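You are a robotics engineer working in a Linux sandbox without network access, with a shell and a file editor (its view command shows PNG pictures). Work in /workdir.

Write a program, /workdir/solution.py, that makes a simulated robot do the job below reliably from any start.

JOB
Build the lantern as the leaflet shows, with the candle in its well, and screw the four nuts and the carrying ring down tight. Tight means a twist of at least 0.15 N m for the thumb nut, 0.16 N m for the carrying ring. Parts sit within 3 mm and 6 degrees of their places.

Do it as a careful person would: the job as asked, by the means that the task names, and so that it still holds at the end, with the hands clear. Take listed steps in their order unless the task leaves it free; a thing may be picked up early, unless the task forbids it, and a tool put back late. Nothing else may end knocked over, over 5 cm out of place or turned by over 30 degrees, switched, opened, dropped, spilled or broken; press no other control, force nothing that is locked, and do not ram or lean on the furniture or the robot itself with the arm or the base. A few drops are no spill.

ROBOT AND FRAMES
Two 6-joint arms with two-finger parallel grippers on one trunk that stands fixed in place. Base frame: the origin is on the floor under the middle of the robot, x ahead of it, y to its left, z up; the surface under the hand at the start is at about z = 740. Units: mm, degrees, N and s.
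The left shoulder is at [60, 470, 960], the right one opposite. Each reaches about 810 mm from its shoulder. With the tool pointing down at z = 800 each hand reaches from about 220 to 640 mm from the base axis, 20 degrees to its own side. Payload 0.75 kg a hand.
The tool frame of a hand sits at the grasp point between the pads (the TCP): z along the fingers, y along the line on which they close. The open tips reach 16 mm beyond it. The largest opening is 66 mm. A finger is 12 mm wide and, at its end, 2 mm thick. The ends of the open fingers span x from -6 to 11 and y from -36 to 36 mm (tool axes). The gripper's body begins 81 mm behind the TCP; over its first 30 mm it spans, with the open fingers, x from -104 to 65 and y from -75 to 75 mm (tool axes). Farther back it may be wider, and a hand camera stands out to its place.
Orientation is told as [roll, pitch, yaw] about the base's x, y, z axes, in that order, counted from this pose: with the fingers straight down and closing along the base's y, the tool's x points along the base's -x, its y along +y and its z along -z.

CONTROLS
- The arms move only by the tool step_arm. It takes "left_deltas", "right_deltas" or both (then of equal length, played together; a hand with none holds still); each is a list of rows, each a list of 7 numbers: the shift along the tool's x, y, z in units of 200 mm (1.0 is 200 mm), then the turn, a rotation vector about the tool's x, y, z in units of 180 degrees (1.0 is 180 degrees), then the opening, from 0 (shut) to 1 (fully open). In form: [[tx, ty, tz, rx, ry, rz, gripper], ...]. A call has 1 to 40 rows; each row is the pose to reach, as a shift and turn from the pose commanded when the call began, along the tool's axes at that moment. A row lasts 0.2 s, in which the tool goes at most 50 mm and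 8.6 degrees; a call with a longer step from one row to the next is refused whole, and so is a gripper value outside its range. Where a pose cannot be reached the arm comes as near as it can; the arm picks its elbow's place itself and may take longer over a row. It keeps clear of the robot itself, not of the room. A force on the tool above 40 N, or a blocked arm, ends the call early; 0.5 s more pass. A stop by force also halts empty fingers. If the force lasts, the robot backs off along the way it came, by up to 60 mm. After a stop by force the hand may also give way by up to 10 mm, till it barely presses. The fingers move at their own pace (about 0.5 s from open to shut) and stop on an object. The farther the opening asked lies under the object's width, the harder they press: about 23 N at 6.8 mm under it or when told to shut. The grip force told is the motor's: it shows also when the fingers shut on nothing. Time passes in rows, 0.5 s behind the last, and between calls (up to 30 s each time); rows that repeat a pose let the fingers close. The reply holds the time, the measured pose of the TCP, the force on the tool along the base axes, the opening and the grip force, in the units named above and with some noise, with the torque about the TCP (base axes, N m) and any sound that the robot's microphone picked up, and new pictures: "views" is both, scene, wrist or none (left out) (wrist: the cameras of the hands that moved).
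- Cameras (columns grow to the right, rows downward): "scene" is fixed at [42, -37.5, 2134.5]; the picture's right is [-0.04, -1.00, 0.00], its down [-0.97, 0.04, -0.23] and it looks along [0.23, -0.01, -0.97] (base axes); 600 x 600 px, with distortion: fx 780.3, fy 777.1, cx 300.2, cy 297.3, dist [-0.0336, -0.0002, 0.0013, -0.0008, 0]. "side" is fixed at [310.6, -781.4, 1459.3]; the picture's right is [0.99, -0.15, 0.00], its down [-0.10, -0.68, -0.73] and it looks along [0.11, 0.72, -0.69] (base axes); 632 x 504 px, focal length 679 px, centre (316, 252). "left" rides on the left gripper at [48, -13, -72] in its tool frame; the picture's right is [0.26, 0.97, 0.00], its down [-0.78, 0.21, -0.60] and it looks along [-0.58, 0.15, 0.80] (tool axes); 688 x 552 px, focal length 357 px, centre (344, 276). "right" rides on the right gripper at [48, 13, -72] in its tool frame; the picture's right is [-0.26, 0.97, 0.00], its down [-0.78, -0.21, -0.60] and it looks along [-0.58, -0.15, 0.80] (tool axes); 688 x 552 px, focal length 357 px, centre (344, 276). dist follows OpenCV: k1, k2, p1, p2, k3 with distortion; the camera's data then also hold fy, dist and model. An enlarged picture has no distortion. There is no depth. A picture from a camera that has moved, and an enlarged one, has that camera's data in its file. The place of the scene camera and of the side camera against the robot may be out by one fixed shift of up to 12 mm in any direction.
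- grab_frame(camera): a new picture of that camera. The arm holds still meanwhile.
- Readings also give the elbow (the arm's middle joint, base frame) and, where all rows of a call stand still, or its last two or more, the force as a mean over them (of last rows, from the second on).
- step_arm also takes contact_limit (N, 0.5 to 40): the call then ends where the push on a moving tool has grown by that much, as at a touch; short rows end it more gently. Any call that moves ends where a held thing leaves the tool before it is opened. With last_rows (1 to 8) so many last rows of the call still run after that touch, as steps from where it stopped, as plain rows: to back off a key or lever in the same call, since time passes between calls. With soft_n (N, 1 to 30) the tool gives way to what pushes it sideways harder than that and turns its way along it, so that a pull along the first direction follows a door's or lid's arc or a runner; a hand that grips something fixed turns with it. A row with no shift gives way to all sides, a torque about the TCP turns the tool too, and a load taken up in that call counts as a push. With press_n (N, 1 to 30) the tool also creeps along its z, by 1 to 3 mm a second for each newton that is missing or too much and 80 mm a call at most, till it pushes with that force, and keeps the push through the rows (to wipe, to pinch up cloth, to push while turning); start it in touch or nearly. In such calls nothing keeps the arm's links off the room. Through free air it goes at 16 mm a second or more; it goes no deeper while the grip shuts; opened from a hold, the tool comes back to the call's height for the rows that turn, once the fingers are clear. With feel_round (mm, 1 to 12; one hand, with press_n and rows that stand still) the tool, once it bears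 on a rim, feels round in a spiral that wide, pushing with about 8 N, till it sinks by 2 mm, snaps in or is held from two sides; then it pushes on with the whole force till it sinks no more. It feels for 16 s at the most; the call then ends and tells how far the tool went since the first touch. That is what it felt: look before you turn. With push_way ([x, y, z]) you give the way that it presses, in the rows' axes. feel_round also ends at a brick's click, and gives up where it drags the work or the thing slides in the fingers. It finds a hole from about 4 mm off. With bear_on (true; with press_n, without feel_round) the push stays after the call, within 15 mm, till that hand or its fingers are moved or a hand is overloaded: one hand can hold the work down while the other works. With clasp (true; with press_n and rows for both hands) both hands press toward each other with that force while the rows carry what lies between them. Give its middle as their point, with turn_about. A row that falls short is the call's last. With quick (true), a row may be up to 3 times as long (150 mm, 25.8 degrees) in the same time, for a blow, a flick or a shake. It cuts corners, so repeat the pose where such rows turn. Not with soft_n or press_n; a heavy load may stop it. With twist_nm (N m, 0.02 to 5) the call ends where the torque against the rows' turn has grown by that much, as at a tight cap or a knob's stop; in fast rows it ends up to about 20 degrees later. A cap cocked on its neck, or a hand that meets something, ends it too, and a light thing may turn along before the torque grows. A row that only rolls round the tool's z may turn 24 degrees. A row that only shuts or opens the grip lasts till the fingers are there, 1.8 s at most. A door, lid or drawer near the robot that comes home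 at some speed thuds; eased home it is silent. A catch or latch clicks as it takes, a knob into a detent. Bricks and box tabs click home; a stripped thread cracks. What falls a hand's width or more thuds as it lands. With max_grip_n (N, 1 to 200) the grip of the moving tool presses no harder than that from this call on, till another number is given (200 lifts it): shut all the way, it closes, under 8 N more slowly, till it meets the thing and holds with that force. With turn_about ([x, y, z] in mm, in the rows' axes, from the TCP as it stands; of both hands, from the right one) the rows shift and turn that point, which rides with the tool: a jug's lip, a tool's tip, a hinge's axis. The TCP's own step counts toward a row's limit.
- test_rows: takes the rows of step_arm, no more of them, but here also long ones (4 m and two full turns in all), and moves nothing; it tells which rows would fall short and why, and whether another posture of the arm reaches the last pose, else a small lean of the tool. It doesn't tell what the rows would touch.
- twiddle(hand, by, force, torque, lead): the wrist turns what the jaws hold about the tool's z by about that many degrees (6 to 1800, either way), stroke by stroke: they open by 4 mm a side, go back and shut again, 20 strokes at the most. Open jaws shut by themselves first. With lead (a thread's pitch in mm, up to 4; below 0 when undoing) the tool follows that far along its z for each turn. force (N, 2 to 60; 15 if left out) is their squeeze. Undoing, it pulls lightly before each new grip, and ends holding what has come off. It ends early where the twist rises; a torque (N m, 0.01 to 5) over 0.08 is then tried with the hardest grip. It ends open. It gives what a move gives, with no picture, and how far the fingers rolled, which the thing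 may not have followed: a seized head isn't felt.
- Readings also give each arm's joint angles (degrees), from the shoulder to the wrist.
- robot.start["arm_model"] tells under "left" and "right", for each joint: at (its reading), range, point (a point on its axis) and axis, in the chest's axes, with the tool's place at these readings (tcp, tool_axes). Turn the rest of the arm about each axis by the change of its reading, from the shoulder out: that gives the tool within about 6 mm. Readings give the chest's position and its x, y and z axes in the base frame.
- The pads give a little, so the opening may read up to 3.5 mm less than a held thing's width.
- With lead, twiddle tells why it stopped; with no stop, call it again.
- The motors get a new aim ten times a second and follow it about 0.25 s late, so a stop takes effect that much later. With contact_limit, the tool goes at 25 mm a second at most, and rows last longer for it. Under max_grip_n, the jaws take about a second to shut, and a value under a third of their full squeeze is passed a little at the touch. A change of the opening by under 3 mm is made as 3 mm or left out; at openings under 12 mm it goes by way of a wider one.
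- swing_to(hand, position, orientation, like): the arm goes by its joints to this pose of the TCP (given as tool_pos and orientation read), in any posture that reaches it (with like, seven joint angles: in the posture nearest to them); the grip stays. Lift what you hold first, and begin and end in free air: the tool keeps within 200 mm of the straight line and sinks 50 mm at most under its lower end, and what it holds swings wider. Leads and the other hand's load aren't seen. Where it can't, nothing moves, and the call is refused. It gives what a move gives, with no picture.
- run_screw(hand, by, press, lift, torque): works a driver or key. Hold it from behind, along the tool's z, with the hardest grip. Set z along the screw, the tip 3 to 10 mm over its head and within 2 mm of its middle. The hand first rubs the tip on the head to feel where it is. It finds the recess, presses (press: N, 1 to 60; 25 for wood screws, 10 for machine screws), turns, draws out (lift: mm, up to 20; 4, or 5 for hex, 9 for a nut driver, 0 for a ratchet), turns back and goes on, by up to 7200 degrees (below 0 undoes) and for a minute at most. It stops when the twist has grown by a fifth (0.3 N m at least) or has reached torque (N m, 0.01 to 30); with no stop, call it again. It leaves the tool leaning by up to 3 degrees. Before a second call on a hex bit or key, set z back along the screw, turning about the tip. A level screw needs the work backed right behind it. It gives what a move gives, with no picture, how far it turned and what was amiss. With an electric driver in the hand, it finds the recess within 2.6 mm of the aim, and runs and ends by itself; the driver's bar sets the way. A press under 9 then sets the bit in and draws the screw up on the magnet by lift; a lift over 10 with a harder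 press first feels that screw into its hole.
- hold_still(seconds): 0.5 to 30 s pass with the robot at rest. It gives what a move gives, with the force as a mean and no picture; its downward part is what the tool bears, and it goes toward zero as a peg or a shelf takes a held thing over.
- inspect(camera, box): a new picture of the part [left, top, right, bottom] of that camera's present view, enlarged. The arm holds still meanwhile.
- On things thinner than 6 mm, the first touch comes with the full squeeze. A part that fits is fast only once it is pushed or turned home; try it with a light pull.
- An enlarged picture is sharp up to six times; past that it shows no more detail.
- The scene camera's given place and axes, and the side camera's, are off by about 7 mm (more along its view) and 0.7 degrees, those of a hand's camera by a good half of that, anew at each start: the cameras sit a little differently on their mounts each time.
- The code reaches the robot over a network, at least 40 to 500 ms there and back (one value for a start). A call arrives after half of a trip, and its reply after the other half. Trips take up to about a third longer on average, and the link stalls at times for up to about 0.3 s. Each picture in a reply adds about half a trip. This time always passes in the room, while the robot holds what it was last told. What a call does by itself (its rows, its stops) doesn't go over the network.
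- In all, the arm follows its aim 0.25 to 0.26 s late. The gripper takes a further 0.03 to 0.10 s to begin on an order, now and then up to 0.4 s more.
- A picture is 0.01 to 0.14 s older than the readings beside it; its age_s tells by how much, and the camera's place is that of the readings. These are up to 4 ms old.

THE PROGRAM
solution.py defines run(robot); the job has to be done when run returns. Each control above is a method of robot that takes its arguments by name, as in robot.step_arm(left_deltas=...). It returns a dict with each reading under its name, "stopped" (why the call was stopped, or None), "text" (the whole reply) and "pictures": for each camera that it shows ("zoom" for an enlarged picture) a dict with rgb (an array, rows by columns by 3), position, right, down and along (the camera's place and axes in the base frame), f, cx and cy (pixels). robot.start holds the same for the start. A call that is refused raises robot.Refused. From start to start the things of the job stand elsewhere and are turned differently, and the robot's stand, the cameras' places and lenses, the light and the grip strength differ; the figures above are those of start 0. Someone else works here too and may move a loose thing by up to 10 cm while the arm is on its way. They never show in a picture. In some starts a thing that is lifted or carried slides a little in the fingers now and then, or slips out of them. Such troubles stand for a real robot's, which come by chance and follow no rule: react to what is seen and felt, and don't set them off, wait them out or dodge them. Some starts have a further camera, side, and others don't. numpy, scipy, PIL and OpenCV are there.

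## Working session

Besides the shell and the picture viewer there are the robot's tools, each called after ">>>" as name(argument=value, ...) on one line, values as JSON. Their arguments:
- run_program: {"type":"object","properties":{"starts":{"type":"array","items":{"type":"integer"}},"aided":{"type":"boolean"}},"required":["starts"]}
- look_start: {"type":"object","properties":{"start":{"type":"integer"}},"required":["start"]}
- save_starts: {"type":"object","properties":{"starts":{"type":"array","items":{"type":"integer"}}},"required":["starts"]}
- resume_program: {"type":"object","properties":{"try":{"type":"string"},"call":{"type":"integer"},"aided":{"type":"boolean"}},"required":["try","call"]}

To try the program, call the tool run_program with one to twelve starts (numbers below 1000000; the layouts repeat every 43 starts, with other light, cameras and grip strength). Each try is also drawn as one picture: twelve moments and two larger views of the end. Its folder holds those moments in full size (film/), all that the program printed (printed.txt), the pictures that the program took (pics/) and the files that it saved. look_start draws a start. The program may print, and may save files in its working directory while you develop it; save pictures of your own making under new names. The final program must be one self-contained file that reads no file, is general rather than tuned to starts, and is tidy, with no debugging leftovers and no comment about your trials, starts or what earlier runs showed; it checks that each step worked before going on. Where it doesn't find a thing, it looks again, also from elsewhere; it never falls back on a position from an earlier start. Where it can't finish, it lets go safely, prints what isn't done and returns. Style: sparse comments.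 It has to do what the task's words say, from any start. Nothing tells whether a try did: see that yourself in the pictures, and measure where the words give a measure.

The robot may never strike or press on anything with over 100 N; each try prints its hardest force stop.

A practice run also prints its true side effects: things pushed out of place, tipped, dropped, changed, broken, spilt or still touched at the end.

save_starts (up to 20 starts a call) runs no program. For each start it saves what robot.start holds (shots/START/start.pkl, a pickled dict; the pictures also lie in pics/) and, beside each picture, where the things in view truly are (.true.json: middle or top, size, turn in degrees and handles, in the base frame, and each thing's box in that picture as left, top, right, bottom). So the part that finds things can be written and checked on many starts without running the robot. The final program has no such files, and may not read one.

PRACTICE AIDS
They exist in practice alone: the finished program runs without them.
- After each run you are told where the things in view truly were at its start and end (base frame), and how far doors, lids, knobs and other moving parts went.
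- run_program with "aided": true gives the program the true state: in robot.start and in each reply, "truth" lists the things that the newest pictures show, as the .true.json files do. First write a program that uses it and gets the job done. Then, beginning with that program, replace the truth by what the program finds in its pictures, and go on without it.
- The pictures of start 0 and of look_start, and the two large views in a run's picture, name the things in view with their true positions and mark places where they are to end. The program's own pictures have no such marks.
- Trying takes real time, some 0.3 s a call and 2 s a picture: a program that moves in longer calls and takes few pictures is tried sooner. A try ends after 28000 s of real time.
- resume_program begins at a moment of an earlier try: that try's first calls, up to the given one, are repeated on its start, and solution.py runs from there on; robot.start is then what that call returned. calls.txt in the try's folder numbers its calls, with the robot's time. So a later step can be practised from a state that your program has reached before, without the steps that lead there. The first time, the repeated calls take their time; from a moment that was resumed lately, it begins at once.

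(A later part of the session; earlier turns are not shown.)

View /workdir/view/a.png

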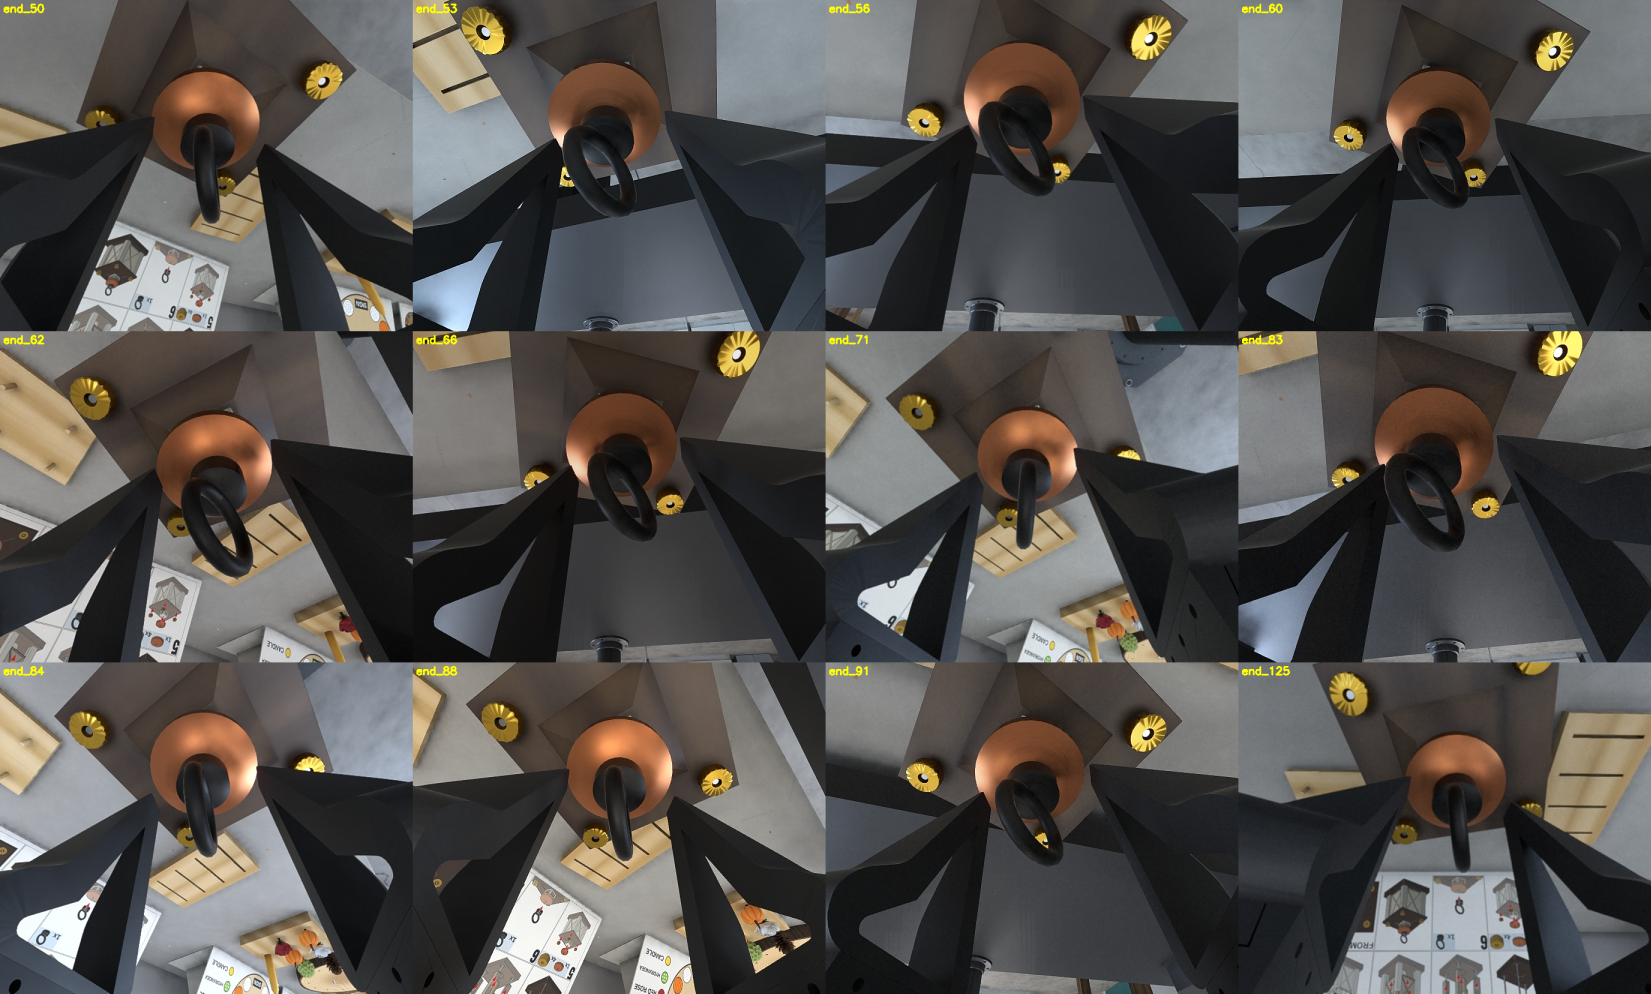

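```bash
cd /workdir; sed -n 140,760p solution.py
```

```text
    q = np.degrees(np.stack([s * turn, lift - crook, bend + crook, s * np.arctan2(M[..., 1, 2], M[..., 0, 2]),
                             np.arccos(np.clip(M[..., 2, 2], -1, 1)), s * np.arctan2(M[..., 2, 1], -M[..., 2, 0])], -1))
    if near is not None:
        other = np.r_[q[:3], wrap(q[3] + 180), -q[4], wrap(q[5] + 180)]
        if abs(wrap(other - near)).sum() < abs(wrap(q - near)).sum():
            return other
    return q


# ---------------------------------------------------------------- shapes

def box(lo, hi):
    return np.array([(x, y, z) for x in (lo[0], hi[0]) for y in (lo[1], hi[1]) for z in (lo[2], hi[2])], float)


def prism(radius, z0, z1, at=(0, 0), top=None, sides=10):
    ring = np.array([heading(a) for a in np.arange(sides) * 360 / sides])
    return np.vstack([ring * radius + (*at, z0), ring * (top or radius) + (*at, z1)])


def square(half, at=(0, 0), depth=None):
    return [(at[0] + a * half, at[1] + b * (depth or half)) for a, b in ((-1, -1), (1, -1), (1, 1), (-1, 1))]


class Solid:
    """A convex hull."""

    def __init__(self, points):
        self.points = np.asarray(points, float)
        planes = np.unique(ConvexHull(self.points).equations.round(6), axis=0)
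        self.normals, self.offsets = planes[:, :3], -planes[:, 3]
        self.middle = (self.points.min(0) + self.points.max(0)) / 2
        self.radius = norm(self.points - self.middle).max()

    def hides(self, P, eye, grow=-0.15):
        ray = unit(eye - P)
        rate, room = ray @ self.normals.T, self.offsets + grow - P @ self.normals.T
        t = room / np.where(abs(rate) < 1e-9, 1e-9, rate)
        enter = np.maximum(np.where(rate <= -1e-9, t, -1e9).max(1), 0.8)
        return enter < np.minimum(np.where(rate > -1e-9, t, 1e9).min(1), norm(eye - P))

    def distance(self, P):
        return (P @ self.normals.T - self.offsets).max(-1)

    @cache
    def skin(self, step):
        """Points on the surface, about step apart."""
        found = [self.points]
        for corners in self.points[ConvexHull(self.points).simplices]:
            n = int(norm(corners - corners[[1, 2, 0]]).max() * 1.3 / step) + 1
            a, b = np.tril_indices(n + 1)
            found.append(np.stack([n - a, a - b, b], 1) @ corners / n)
        P = np.vstack(found)
        first = np.unique(np.round(P / step) @ (1, 1e3, 1e6), return_index=True)[1]
        return P[np.union1d(first, range(len(self.points)))]


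class Shape:
    """A part as its creases, the outlines of its round pieces, and convex solids."""

    def __init__(self):
        self.creases, self.rounds, self.solids = [], [], []
        self.groups, self.clear = 0, False

    def line(self, a, b, face, other=None, step=4.0):
        a, b = np.array(a, float), np.array(b, float)
        n = max(2, round(norm(b - a) / step))
        for t in (np.arange(n) + 0.5) / n:
            self.creases.append([*a + (b - a) * t, *unit(b - a), *face, *(face if other is None else other), self.groups])
        self.groups += 1

    def loop(self, corners, z, face=Z, outer=True, step=4.0):
        for a, b in zip(corners, corners[1:] + corners[:1]):
            out = unit((b[1] - a[1], a[0] - b[0], 0))
            self.line((*a, z), (*b, z), out if face is None else face, out if outer else None, step)

    def circle(self, at, radius, n, face=Z, outer=True):
        for k in range(n):
            out = heading(k * 360 / n)
            first = out if face is None else face
            self.creases.append([*at + radius * out, *np.cross(Z, out), *first, *(out if outer else first),
                                 self.groups + 4 * k // n])
        self.groups += 4

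    def cylinder(self, at, radius, z0, z1, n):
        self.rounds += [[*at, z, *Z, radius, self.groups] for z in np.linspace(z0, z1, n)]
        self.groups += 2

    def hoop(self, middle, radius, tube, n):
        outs = [np.array([h[0], 0, h[1]]) for h in map(heading, np.arange(n) * 360 / n)]
        for k, out in enumerate(outs):
            self.rounds.append([*middle + radius * out, *np.cross(Y, out), tube, self.groups + 2 * (4 * k // n)])
        self.groups += 8
        for a, b in zip(outs[::4], outs[4::4] + outs[:1]):
            self.solid([middle + c * (radius + r) + y * Y for c in (a, b) for r in (-2, 2) for y in (-2, 2)])

    def block(self, lo, hi, step=4.0, foot=True):
        corners = [(lo[0], lo[1]), (hi[0], lo[1]), (hi[0], hi[1]), (lo[0], hi[1])]
        self.loop(corners, hi[2], step=step)
        if foot:
            self.loop(corners, lo[2], face=-Z, step=2 * step)
        self.solid(box(lo, hi))

    def solid(self, points):
        self.solids.append(Solid(points))

    def done(self):
        self.creases = np.array(self.creases).reshape(-1, 13)
        self.rounds = np.array(self.rounds).reshape(-1, 8)
        self.points = np.vstack([s.points for s in self.solids])
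        self.middle = (self.points.min(0) + self.points.max(0)) / 2
        self.radius = norm(self.points - self.middle).max()
        self.skin, self.hull = (np.vstack([s.skin(step) for s in self.solids]) for step in (3, 16))
        return self

    def outline(self, eye):
        """Edge points, their directions and their edge numbers, as seen from eye."""
        c = self.creases
        ray = unit(eye - c[:, :3])
        c = c[np.maximum((ray * c[:, 6:9]).sum(1), (ray * c[:, 9:12]).sum(1)) > (0.0 if self.clear else 0.08)]
        P, G, group = [c[:, :3]], [c[:, 3:6]], [c[:, 12]]
        r = self.rounds
        ray = eye - r[:, :3]
        ray -= (ray * r[:, 3:6]).sum(1, keepdims=True) * r[:, 3:6]
        cos = r[:, 6:7] / (norm(ray)[:, None] + 1e-9)
        ok = cos[:, 0] < 0.8
        r, ray, cos = r[ok], unit(ray[ok]), cos[ok]
        for k, side in enumerate((1, -1)):
            P.append(r[:, :3] + r[:, 6:7] * (cos * ray + side * np.sqrt(1 - cos ** 2) * np.cross(r[:, 3:6], ray)))
            G.append(r[:, 3:6])
            group.append(r[:, 7] + k)
        P, G, group = np.vstack(P), np.vstack(G), np.concatenate(group).astype(int)
        ok = norm(np.cross(unit(eye - P), G)) > (0.04 if self.clear else 0.12)
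        return P[ok], G[ok], group[ok]


def base_shape():
    s = Shape()
    s.block((-72, -72, 0), (72, 72, 24))
    s.circle(24 * Z, 23.4, 24, outer=False)
    for a, b in CORNERS:
        at = (50 * a, 50 * b)
        s.loop(square(11.7, at), 24, outer=False, step=5)
        s.cylinder(at, 2.75, 45, 140, 16)
        s.cylinder(at, 2.9, 149, 153, 3)
        s.solid(prism(2.7, 24, 157, at, sides=6))
    return s.done()


def post_shape():
    s = Shape()
    w, g, k = 10.87, 2.05, 6.2
    s.loop([(-w, -w), (w, -w), (w, -g), (k, -g), (k, g), (w, g), (w, w), (g, w), (g, k), (-g, k), (-g, w), (-w, w)],
           120, step=2.5)
    s.circle(120 * Z, 3.45, 12, outer=False)
    s.loop(square(w), 0, face=-Z, step=3)
    for a, b in CORNERS:
        s.line((a * w, b * w, 0), (a * w, b * w, 120), a * X, b * Y, step=6)
    for a in (-g, g):
        s.line((w, a, 0), (w, a, 120), X, step=10)
        s.line((a, w, 0), (a, w, 120), Y, step=10)
    s.solid(box((-w, -w, 0), (w, w, 120)))
    return s.done()


def board_shape():
    s = Shape()
    s.block((-59.8, -59.8, 0), (59.8, 59.8, 10))
    for a, b in CORNERS:
        s.solid(prism(2.5, 10, 36, (35 * a, 35 * b), sides=4))
    return s.done()


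def rack_shape():
    s = Shape()
    s.block((-99.8, -57.9, 0), (99.8, 57.9, 20))
    return s.done()


def roof_shape():
    s = Shape()
    s.block((-68, -68, 0), (68, 68, 8))
    for a, b in CORNERS:
        s.circle(np.array([50 * a, 50 * b, 8.0]), 3.85, 12, outer=False)
    s.block((-16.9, -16.9, 8), (16.9, 16.9, 43.9), step=3, foot=False)
    s.solid(np.vstack([box((-34, -34, 7), (34, 34, 8)), box((-16, -16, 8), (16, 16, 17))]))
    s.cylinder((0, 0), 3.05, 48, 65, 6)
    s.solid(prism(3, 44, 68, sides=6))
    return s.done()


def pane_shape():
    s = Shape()
    s.clear = True
    rim = [(43.5, 2), (43.5, 85), (43.5, 111.6), (41.5, 113.6), (20, 113.6)]
    rim = [(41.5, 0)] + rim + [(-x, z) for x, z in rim[::-1]] + [(-41.5, 0)]
    for face in (Y, -Y):
        def bar(x0, z0, x1, z1):
            s.line((x0, 1.55 * face[1], z0), (x1, 1.55 * face[1], z1), face, step=6)
        for up in (1, -1):
            bar(-31, 56.8 + up * 50.8, 31, 56.8 + up * 50.8)
            for a in (1, -1):
                bar(a * 2.45, 56.8, a * 37.4, 56.8 + up * 50.8)
                bar(0, 56.8 + up * 3.55, a * 32.5, 56.8 + up * 50.8)
        for (x0, z0), (x1, z1) in zip(rim, rim[1:] + rim[:1]):
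            out = unit((z1 - z0, 0, x0 - x1))
            s.line((x0, 1.5 * face[1], z0), (x1, 1.5 * face[1], z1), unit(30 * face + out), out, 3 if z0 + z1 > 180 else 5)
    for a in (1, -1):
        s.line((a * 43.5, -1.2, 111.6), (a * 43.5, 1.2, 111.6), unit((a, 0, 1)), step=0.4)
        s.line((a * 41.5, -1.2, 113.6), (a * 41.5, 1.2, 113.6), Z, step=0.6)
    s.solid(box((-43.5, -1.5, 0), (43.5, 1.5, 113.6)))
    return s.done()


def nut_shape():
    s = Shape()
    s.circle(13 * Z, 10, 24)
    s.circle(3 * Z, 10.1, 24, face=-Z)
    s.circle(13 * Z, 3.3, 16, outer=False)
    s.circle(0 * Z, 7, 16, face=-Z)
    s.circle(0 * Z, 3.35, 16, face=-Z, outer=False)
    s.cylinder((0, 0), 10.2, 5, 11, 3)
    s.cylinder((0, 0), 7, 0.8, 2, 2)
    s.solid(prism(10, 3, 13))
    s.solid(prism(6.9, 0, 3))
    return s.done()


def cowl_shape():
    s = Shape()
    s.circle(9 * Z, 27, 36)
    s.circle(0 * Z, 27, 36, face=-Z)
    s.circle(16 * Z, 3.75, 12, outer=False)
    s.solid(np.vstack([prism(26.8, 0, 9), prism(5, 9, 16)]))
    return s.done()


def candle_shape():
    s = Shape()
    s.circle(61.5 * Z, 21.8, 32)
    s.circle(62 * Z, 18, 24, outer=False)
    s.circle(0 * Z, 22, 32, face=-Z)
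    s.cylinder((0, 0), 22, 6, 56, 10)
    s.solid(prism(21.6, 0, 61.8))
    s.solid(prism(3, 60, 76, sides=4))
    return s.done()


def ring_shape():
    s = Shape()
    s.circle(10.8 * Z, 11.9, 28)
    s.circle(0 * Z, 11.9, 28, face=-Z)
    s.circle(0 * Z, 3.35, 8, face=-Z, outer=False)
    s.cylinder((0, 0), 11.9, 2, 9, 4)
    s.solid(np.vstack([prism(11.8, 0, 10.8), prism(3, 11, 13.5)]))
    s.hoop(28.7 * Z, 15, 2.9, 40)
    return s.done()


def leaflet_shape():
    s = Shape()
    up, face = np.array([151.5, 0, 262.4]), np.array([-0.866, 0, 0.5])
    corners = [214 * Y, -214 * Y, up - 214 * Y, up + 214 * Y]
    for a, b in zip(corners, corners[1:] + corners[:1]):
        s.line(a, b, face, step=12)
    s.solid([c - depth * face for c in corners for depth in (0, 3)])
    return s.done()


def fingertips_shape(gap):
    s = Shape()
    for side in (1, -1):
        for edge in (((9.6, 0.1, 17.3), (-2.3, -0.1, 17.0)), ((-2.3, -0.1, 17.0), (-17.0, 3.9, -25)),
                     ((7.4, 2.3, 17.3), (13.1, 13.4, -10))):
            s.line(*((np.array(edge) + gap / 2 * Y) * (1, side, 1)), unit((1, 0, -1)), step=2)
    s.solid(box((-1, -1, 0), (1, 1, 1)))
    s.clear = True
    return s.done()


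def finger_solid(side):
    levels = ((TIP, -2.5, 9.8, 0, 2.3), (-38, -22, 24, 3, 24), (-52, -27, 27, 4, 26), (-81, -19, 19, 5, 26))
    return Solid([(x, side * y, z) for z, x0, x1, y0, y1 in levels for x in (x0, x1) for y in (y0, y1)])


SHAPES = {"base": base_shape(), "post": post_shape(), "board": board_shape(), "rack": rack_shape(),
          "roof": roof_shape(), "pane": pane_shape(), "nut": nut_shape(), "cowl": cowl_shape(),
          "candle": candle_shape(), "ring": ring_shape(), "leaflet": leaflet_shape()}
FINGERS = {side: finger_solid(side) for side in (1, -1)}
PALM = [Solid(box((-20, -76, -106), (30, 76, -81))), Solid(box((-119, -22, -140), (25, 22, -94))),
        Solid(box((-32, -32, -225), (32, 32, -100)))]
LENS = Solid(box((20, -26, -96), (65, 26, -74)))
LIMB = Solid(box((-30, -30, -20), (30, 30, 320)))
PLATFORM = Solid(box((-400, -640, 700), (168, 640, 836)))


# ---------------------------------------------------------------- pictures

class View:
    LINEAR = ((np.arange(256) / 255.0) ** 2.2).astype(np.float32)

    def __init__(self, picture):
        self.rgb = np.ascontiguousarray(picture["rgb"])
        self.h, self.w = self.rgb.shape[:2]
        U, _, V = np.linalg.svd(np.array([picture["right"], picture["down"], picture["along"]]).T)
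        self.told = pose(picture["position"], U @ V)
        self.f = np.array([picture["f"], picture.get("fy", picture["f"])])
        self.c = np.array([picture["cx"], picture["cy"]]) - 0.5
        self.dist = picture.get("dist")
        self.linear = cv2.GaussianBlur(self.LINEAR[self.rgb], (0, 0), 0.7)
        self.soft = cv2.GaussianBlur(self.rgb.astype(np.float32), (0, 0), 0.9)
        self.fields = {}

    def pixels(self, P):
        x = P[..., :2] / np.maximum(P[..., 2:], 1e-3)
        if self.dist is not None:
            k1, k2, p1, p2, k3 = self.dist
            a, b = x[..., 0], x[..., 1]
            r = np.minimum(a * a + b * b, 2)
            x = np.stack([a * k + 2 * p1 * a * b + p2 * (r + 2 * a * a),
                          b * k + p1 * (r + 2 * b * b) + 2 * p2 * a * b], -1)
        return x * self.f + self.c

    def inside(self, uv, border=3):
        return ((uv > border) & (uv < (self.w - 1 - border, self.h - 1 - border))).all(-1)

    def lookup(self, image, uv):
        uv = np.asarray(uv)
        u = np.clip(np.rint(uv[..., 0]), 0, self.w - 1).astype(np.intp)
        v = np.clip(np.rint(uv[..., 1]), 0, self.h - 1).astype(np.intp)
        return image[v, u]

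    def edge_field(self, blur):
        """Edge directions as doubled-angle vectors, so that clutter cancels when they are blurred."""
        if not self.fields:
            gx, gy = (cv2.Sobel(self.soft, cv2.CV_32F, a, 1 - a, scale=1 / 8) for a in (1, 0))
            xx, xy, yy = (gx * gx).mean(2), (gx * gy).mean(2), (gy * gy).mean(2)
            self.grain = max(0.35, float(np.sqrt(np.percentile(xx + yy, 40))))
            scale = xx + yy + (3.5 * self.grain + 0.01 * self.soft.mean(2)) ** 2
            self.fields[0] = np.dstack([(xx - yy) / scale, 2 * xy / scale])
        if blur not in self.fields:
            self.fields[blur] = cv2.GaussianBlur(self.fields[0], (0, 0), blur) * max(1.0, 0.6 * blur)
        return self.fields[blur]

    def edges_across(self, uv, normal, reach=5):
        """Offsets and strengths of the edges that cross each normal."""
        self.edge_field(0)
        steps = np.arange(-reach - 1, reach + 1.01, 0.5)
        along = normal[:, ::-1] * (-1, 1)
        strips = []
        for a in (-1.5, 0, 1.5):
            at = ((uv + a * along)[:, None] + steps[None, :, None] * normal[:, None]).astype(np.float32)
            strips.append(cv2.remap(self.linear, at[..., 0], at[..., 1], cv2.INTER_CUBIC,
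                                    borderMode=cv2.BORDER_REPLICATE))
        strip = np.maximum(np.mean(strips, 0), 0)
        slope = norm(strip[:, 3:-1] - strip[:, 1:-3])
        level = 255 * strip ** (1 / 2.2)
        strength = norm(level[:, 3:-1] - level[:, 1:-3])[:, 1:-1] / np.sqrt(3) / self.grain
        a, b, c = slope[:, :-2], slope[:, 1:-1], slope[:, 2:]
        peak = (b >= a) & (b > c) & (strength > 1.8)
        sideways = np.abs(255 * np.maximum(strips[0], 0) ** (1 / 2.2) - 255 * np.maximum(strips[2], 0) ** (1 / 2.2))
        peak &= sideways[:, 3:-3].mean(2) / 3 / self.grain < 0.5 * strength + 0.3
        offset = steps[3:-3] + 0.25 * (a - c) / np.minimum(a - 2 * b + c, -1e-9) * peak
        return offset, np.where(peak, strength / (strength + 4), 0)


class Fit:
    """A shape's pose in a picture, as a twist away from where it was expected."""

    def __init__(self, x, info=None, hit=(), uv=(), surprise=0.0):
        self.x, self.info, self.hit, self.uv, self.surprise = x, info, hit, uv, surprise
        self.hits, self.count = int(np.sum(hit)), len(hit)
        self.share = self.hits / max(self.count, 1)
        self.merit = self.hits - 0.5 * self.count

    def passes(self, least):
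        return self.hits >= 12 and self.share >= least and self.surprise < (80 if self.hits > 10 + 0.7 * self.count else 30)


def project_edges(view, T, P, G):
    """Pixels, normals and their change with a twist of the shape, for its edge points P along G."""
    Pc = apply(T, P)
    uv = view.pixels(Pc)
    x, y, z = Pc.T
    D = np.zeros((len(P), 2, 3))
    D[:, 0, 0], D[:, 1, 1] = view.f[0] / z, view.f[1] / z
    D[:, 0, 2], D[:, 1, 2] = -view.f[0] * x / z ** 2, -view.f[1] * y / z ** 2
    D = D @ T[:3, :3]
    normal = unit(np.einsum("nij,nj->ni", D, G))[:, ::-1] * (1, -1)
    return uv, normal, np.concatenate([D, np.radians(np.cross(P[:, None], D))], 2)


def search(view, T, P, G, cov, tries):
    """Twists, drawn from the prior and annealed, that lay the edge points on edges of the picture."""
    keep = rng.permutation(len(P))[:160]
    uv, normal, J = project_edges(view, T, P[keep], G[keep])
    spread = np.sqrt(np.einsum("nij,jk,nik->", J, cov, J) / len(uv))
    if spread < 1.2:
        return [np.zeros(6)]
    wanted = np.stack([normal[:, 0] ** 2 - normal[:, 1] ** 2, 2 * normal[:, 0] * normal[:, 1]], 1).astype(np.float32)
    prior = np.linalg.inv(cov)
    motion = np.einsum("nij,nik->jk", J, J) / len(uv)
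    J = J.reshape(-1, 6).T
    xs = 1.2 * rng.standard_normal((int(tries * np.clip(spread / 8, 0.3, 3)), 6)) @ np.linalg.cholesky(cov).T
    xs[0] = 0
    for blur in [b for b in (8, 5, 3, 3, 2, 2) if b < spread / 3] + [1.5, 1, 1]:
        at = uv + (xs @ J).reshape(len(xs), -1, 2)
        score = (view.lookup(view.edge_field(blur), at) * wanted).sum(2) * view.inside(at, 0)
        score = score.mean(1) - 0.004 * np.einsum("ni,ij,nj->n", xs, prior, xs)
        order = xs[np.argsort(-score)[:400]]
        best, free = [], np.ones(len(order), bool)
        while free.any() and len(best) < 24:
            best.append(order[free.argmax()])
            d = order - best[-1]
            free &= np.einsum("ni,ij,nj->n", d, motion, d) > (0.8 * blur) ** 2
        step = np.linalg.cholesky(np.linalg.inv(4 * motion / blur ** 2 + 3 * prior))
        counts = np.ceil(tries / 10 / (1 + np.arange(len(best)))).astype(int) + 10
        xs = np.repeat(best, counts, 0)
        xs = np.vstack([best, xs + rng.standard_normal(xs.shape) @ step.T])
    return best[:3] + [np.zeros(6)]


def refine(view, T, edges, cov, x):
    prior = np.linalg.inv(cov)
    for round_, widths in enumerate([(2.5, 2, 1.5)] + 3 * [(1.5, 1, 1)]):
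        at = T @ twist(x)
        P, G, group = edges(at)
        if len(P) < 8:
            return Fit(x)
        uv, normal, J = project_edges(view, at, P, G)
        J = np.einsum("ni,nij->nj", normal, J)
        offset, strength = view.edges_across(uv, normal)
        rows, dx = np.arange(len(P)), np.zeros(6)
        for width in widths:
            miss = offset - (J @ dx)[:, None]
            k = (strength * np.exp(-0.5 * (miss / width) ** 2)).argmax(1)
            weight = strength[rows, k] / (1 + (miss[rows, k] / (0.6 * width)) ** 2) ** 2
            # the points of one edge share much of their error
            weight /= 0.3 ** 2 + 0.2 ** 2 * np.bincount(group, weight)[group]
            info = J.T @ (weight[:, None] * J)
            dx = np.linalg.solve(info + prior, J.T @ (weight * offset[rows, k]) - prior @ x)
        x = untwist(twist(x) @ twist(dx))
        if round_ and np.std(J @ dx) < 0.3:
            break
    hit = (strength[rows, k] > 0.35) & (abs(offset[rows, k] - J @ dx) < 0.9)
    return Fit(x, info, hit, uv, float(x @ prior @ x))


def match(view, T, edges, cov, spread, tries=2500):
    """The best fit of a shape expected at T in the camera's frame; edges(T) gives its visible edge points."""
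    P, G, _ = edges(T)
    if len(P) < 8:
        return Fit(np.zeros(6))
    fits = [refine(view, T, edges, cov, x) for x in search(view, T, P, G, spread, tries)]
    return max(fits, key=lambda f: f.hits - 0.3 * f.count - 0.3 * f.surprise)


# ---------------------------------------------------------------- what is where

FIT_NOISE = np.diag([0.08, 0.08, 0.08, 0.03, 0.03, 0.03]) ** 2
EDGE_ON_NOISE = np.diag([1.5, 0.08, 1.5, 0.03, 1.5, 0.03]) ** 2
ROUGH_NOISE = np.diag([1, 1, 2, 0.4, 0.4, 0.3]) ** 2


class Frame:
    """A pose in its parent's frame. Its error is six states of the world's Kalman filter."""

    def __init__(self, world, local, parent, sd):
        self.world, n = world, len(world.P)
        self.at = slice(n, n + 6)
        world.P = np.pad(world.P, (0, 6))
        world.frames.append(self)
        self.put(local, parent, sd)

    @property
    def T(self):
        return self.local if self.parent is None else self.parent.T @ self.local

    @property
    def p(self):
        return self.T[:3, 3]

    def put(self, local, parent, sd):
        self.local, self.parent = local, parent
        self.world.P[self.at] = self.world.P[:, self.at] = 0
        self.loosen(sd)

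    def loosen(self, sd, about=np.eye(4)):
        A = adjoint(about)
        self.world.P[self.at, self.at] += A @ np.diag(np.square(sd)) @ A.T

    def attach(self, parent):
        local, J = self.T, self.jacobian()
        if parent is not None:
            local, J = inv(parent.T) @ local, self.jacobian_in(parent)
        A = np.eye(len(self.world.P))
        A[self.at] = J
        self.local, self.parent, self.world.P = local, parent, A @ self.world.P @ A.T

    def own_jacobian(self):
        return np.eye(6)

    def jacobian(self):
        J = np.zeros((6, len(self.world.P)))
        if self.parent is not None:
            J = adjoint(inv(self.local)) @ self.parent.jacobian()
        J[:, self.at] = self.own_jacobian()
        return J

    def jacobian_in(self, other):
        return self.jacobian() - adjoint(inv(self.T) @ other.T) @ other.jacobian()

    def doubt_in(self, other):
        H = self.jacobian_in(other)
        return H @ self.world.P @ H.T

    def correct(self, x):
        self.local = self.local @ twist(x)

    def under(self, other):
        return self is other or (self.parent is not None and self.parent.under(other))


class Joints(Frame):
    """The wrist's flange, from the joints' readings and their unknown offsets."""

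    def __init__(self, world, hand, q):
        self.hand, self.q, self.offsets = hand, q, np.zeros(6)
        root = Frame(world, pose(shoulder(hand)), None, (4, 4, 4, 0.3, 0.3, 0.3))
        super().__init__(world, np.eye(4), root, (1, 1, 1.3, 2, 2.5, 2.5))
        self.correct(0)

    def correct(self, x):
        self.offsets = self.offsets + x
        self.local = shifted(forward(self.hand, self.q + self.offsets), -shoulder(self.hand))

    def own_jacobian(self):
        T, axes, points = chain(self.hand, self.q + self.offsets)
        return np.hstack([np.radians(np.cross(axes, T[:3, 3] - points)) @ T[:3, :3], axes @ T[:3, :3]]).T


class Body(Frame):
    def __init__(self, world, kind):
        super().__init__(world, np.eye(4), None, np.ones(6))
        self.kind, self.shape = kind, SHAPES[kind]
        self.found, self.tumbled, self.seat, self.pinch = False, False, None, None
        self.ferried, self.fumbles = 0, []

    @property
    def middle(self):
        return apply(self.T, self.shape.middle)

    def solids(self):
        return [(self.T, s) for s in self.shape.solids]

    def load(self):
        """This body and all that stands on it."""
        return [self] + [b for group in self.world.parts.values() for b in group if b is not self and b.under(self)]

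    def nudge(self, shift, turn, lift=0.0, lean=0.0):
        """Allows for a move along the table, and perhaps a little off it."""
        self.loosen((shift, shift, lift, lean, lean, turn), inv(self.T) @ pose(self.middle))
        if lean_of(self.T) > 30:
            self.loosen((0.3, 0.3, 0.3, 2, 2, 12))

    def slacken(self, by, slide=0):
        """Allows for a held body's shifting and turning between the pads."""
        turn = 0.4 if self.kind in ("nut", "cowl") else 1.0
        sd = by * np.array([0.8, 0.25, 0.6, turn, turn, 0.5 * turn]) + slide * np.array([2, 0, 2, 0, 6, 0])
        self.loosen(sd, inv(self.local) @ pose(PAD))
        self.loosen((0, 0, 0, 0, 0, 6 * by * (self.kind == "ring")))

    def square(self, tool):
        """Allows for the pads' laying a held body flat between them."""
        local = inv(tool.T) @ self.T
        at, squeezed = apply(local @ self.pinch, PAD), local[:3, :3] @ self.pinch[:3, 1]
        self.put(shifted(turned(local, np.degrees(np.cross(squeezed, Y)), at), -at[1] * Y), tool, np.zeros(6))
        self.slacken(1.5)

    def mishaps(self):
        """Shifts and widens the estimate, in turn, for each way in which the body may have slipped or been pushed."""
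        P, local, held = self.world.P, self.local, self.parent in self.world.tools
        for level, sag in ((1, 0), (3, 0), (1.5, 13), (1.5, 24))[:4 if held else 2]:
            self.world.P = P.copy()
            if held:
                self.local = shifted(local, -sag * self.parent.T[2, :3] * (1, 0, 1))
                self.slacken(2.5, level)
            else:
                self.nudge(3.4 * level, 7 * level, *2 * [0.7 * level * (self.parent is not None)])
            yield level + sag / 12

    def rest(self, T, shift=2.0, turn=2.0):
        self.put(T, None, np.zeros(6))
        on_top = apply(T, self.shape.points)[:, 2].min() > TABLE + 4
        self.nudge(shift, turn, *((1.5, 10) if on_top else (0.1, 0.03) if lean_of(T) < 1 else (0.7, 6)))
        self.seat = None
        for body in self.load():
            body.found = True

    def forget(self):
        self.put(self.T, None, np.ones(6))
        self.seat = None
        for body in self.load():
            body.found = False


class Seat:
    """Where a part belongs, and how far above that it first meets what guides it."""

    def __init__(self, kind, parent, local, period, entry):
        self.kind, self.parent, self.local, self.period, self.entry = kind, parent, local, period, entry
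        self.bite = {"ring": 1.3, "nut": 2.5, "candle": 2.5}.get(kind, 4.5)
        self.leeway = 6.0 if kind == "pane" else 2.9
        self.thread, self.tight = kind in ("nut", "ring"), False

    @property
    def T(self):
        return self.parent.T @ self.local

    @property
```

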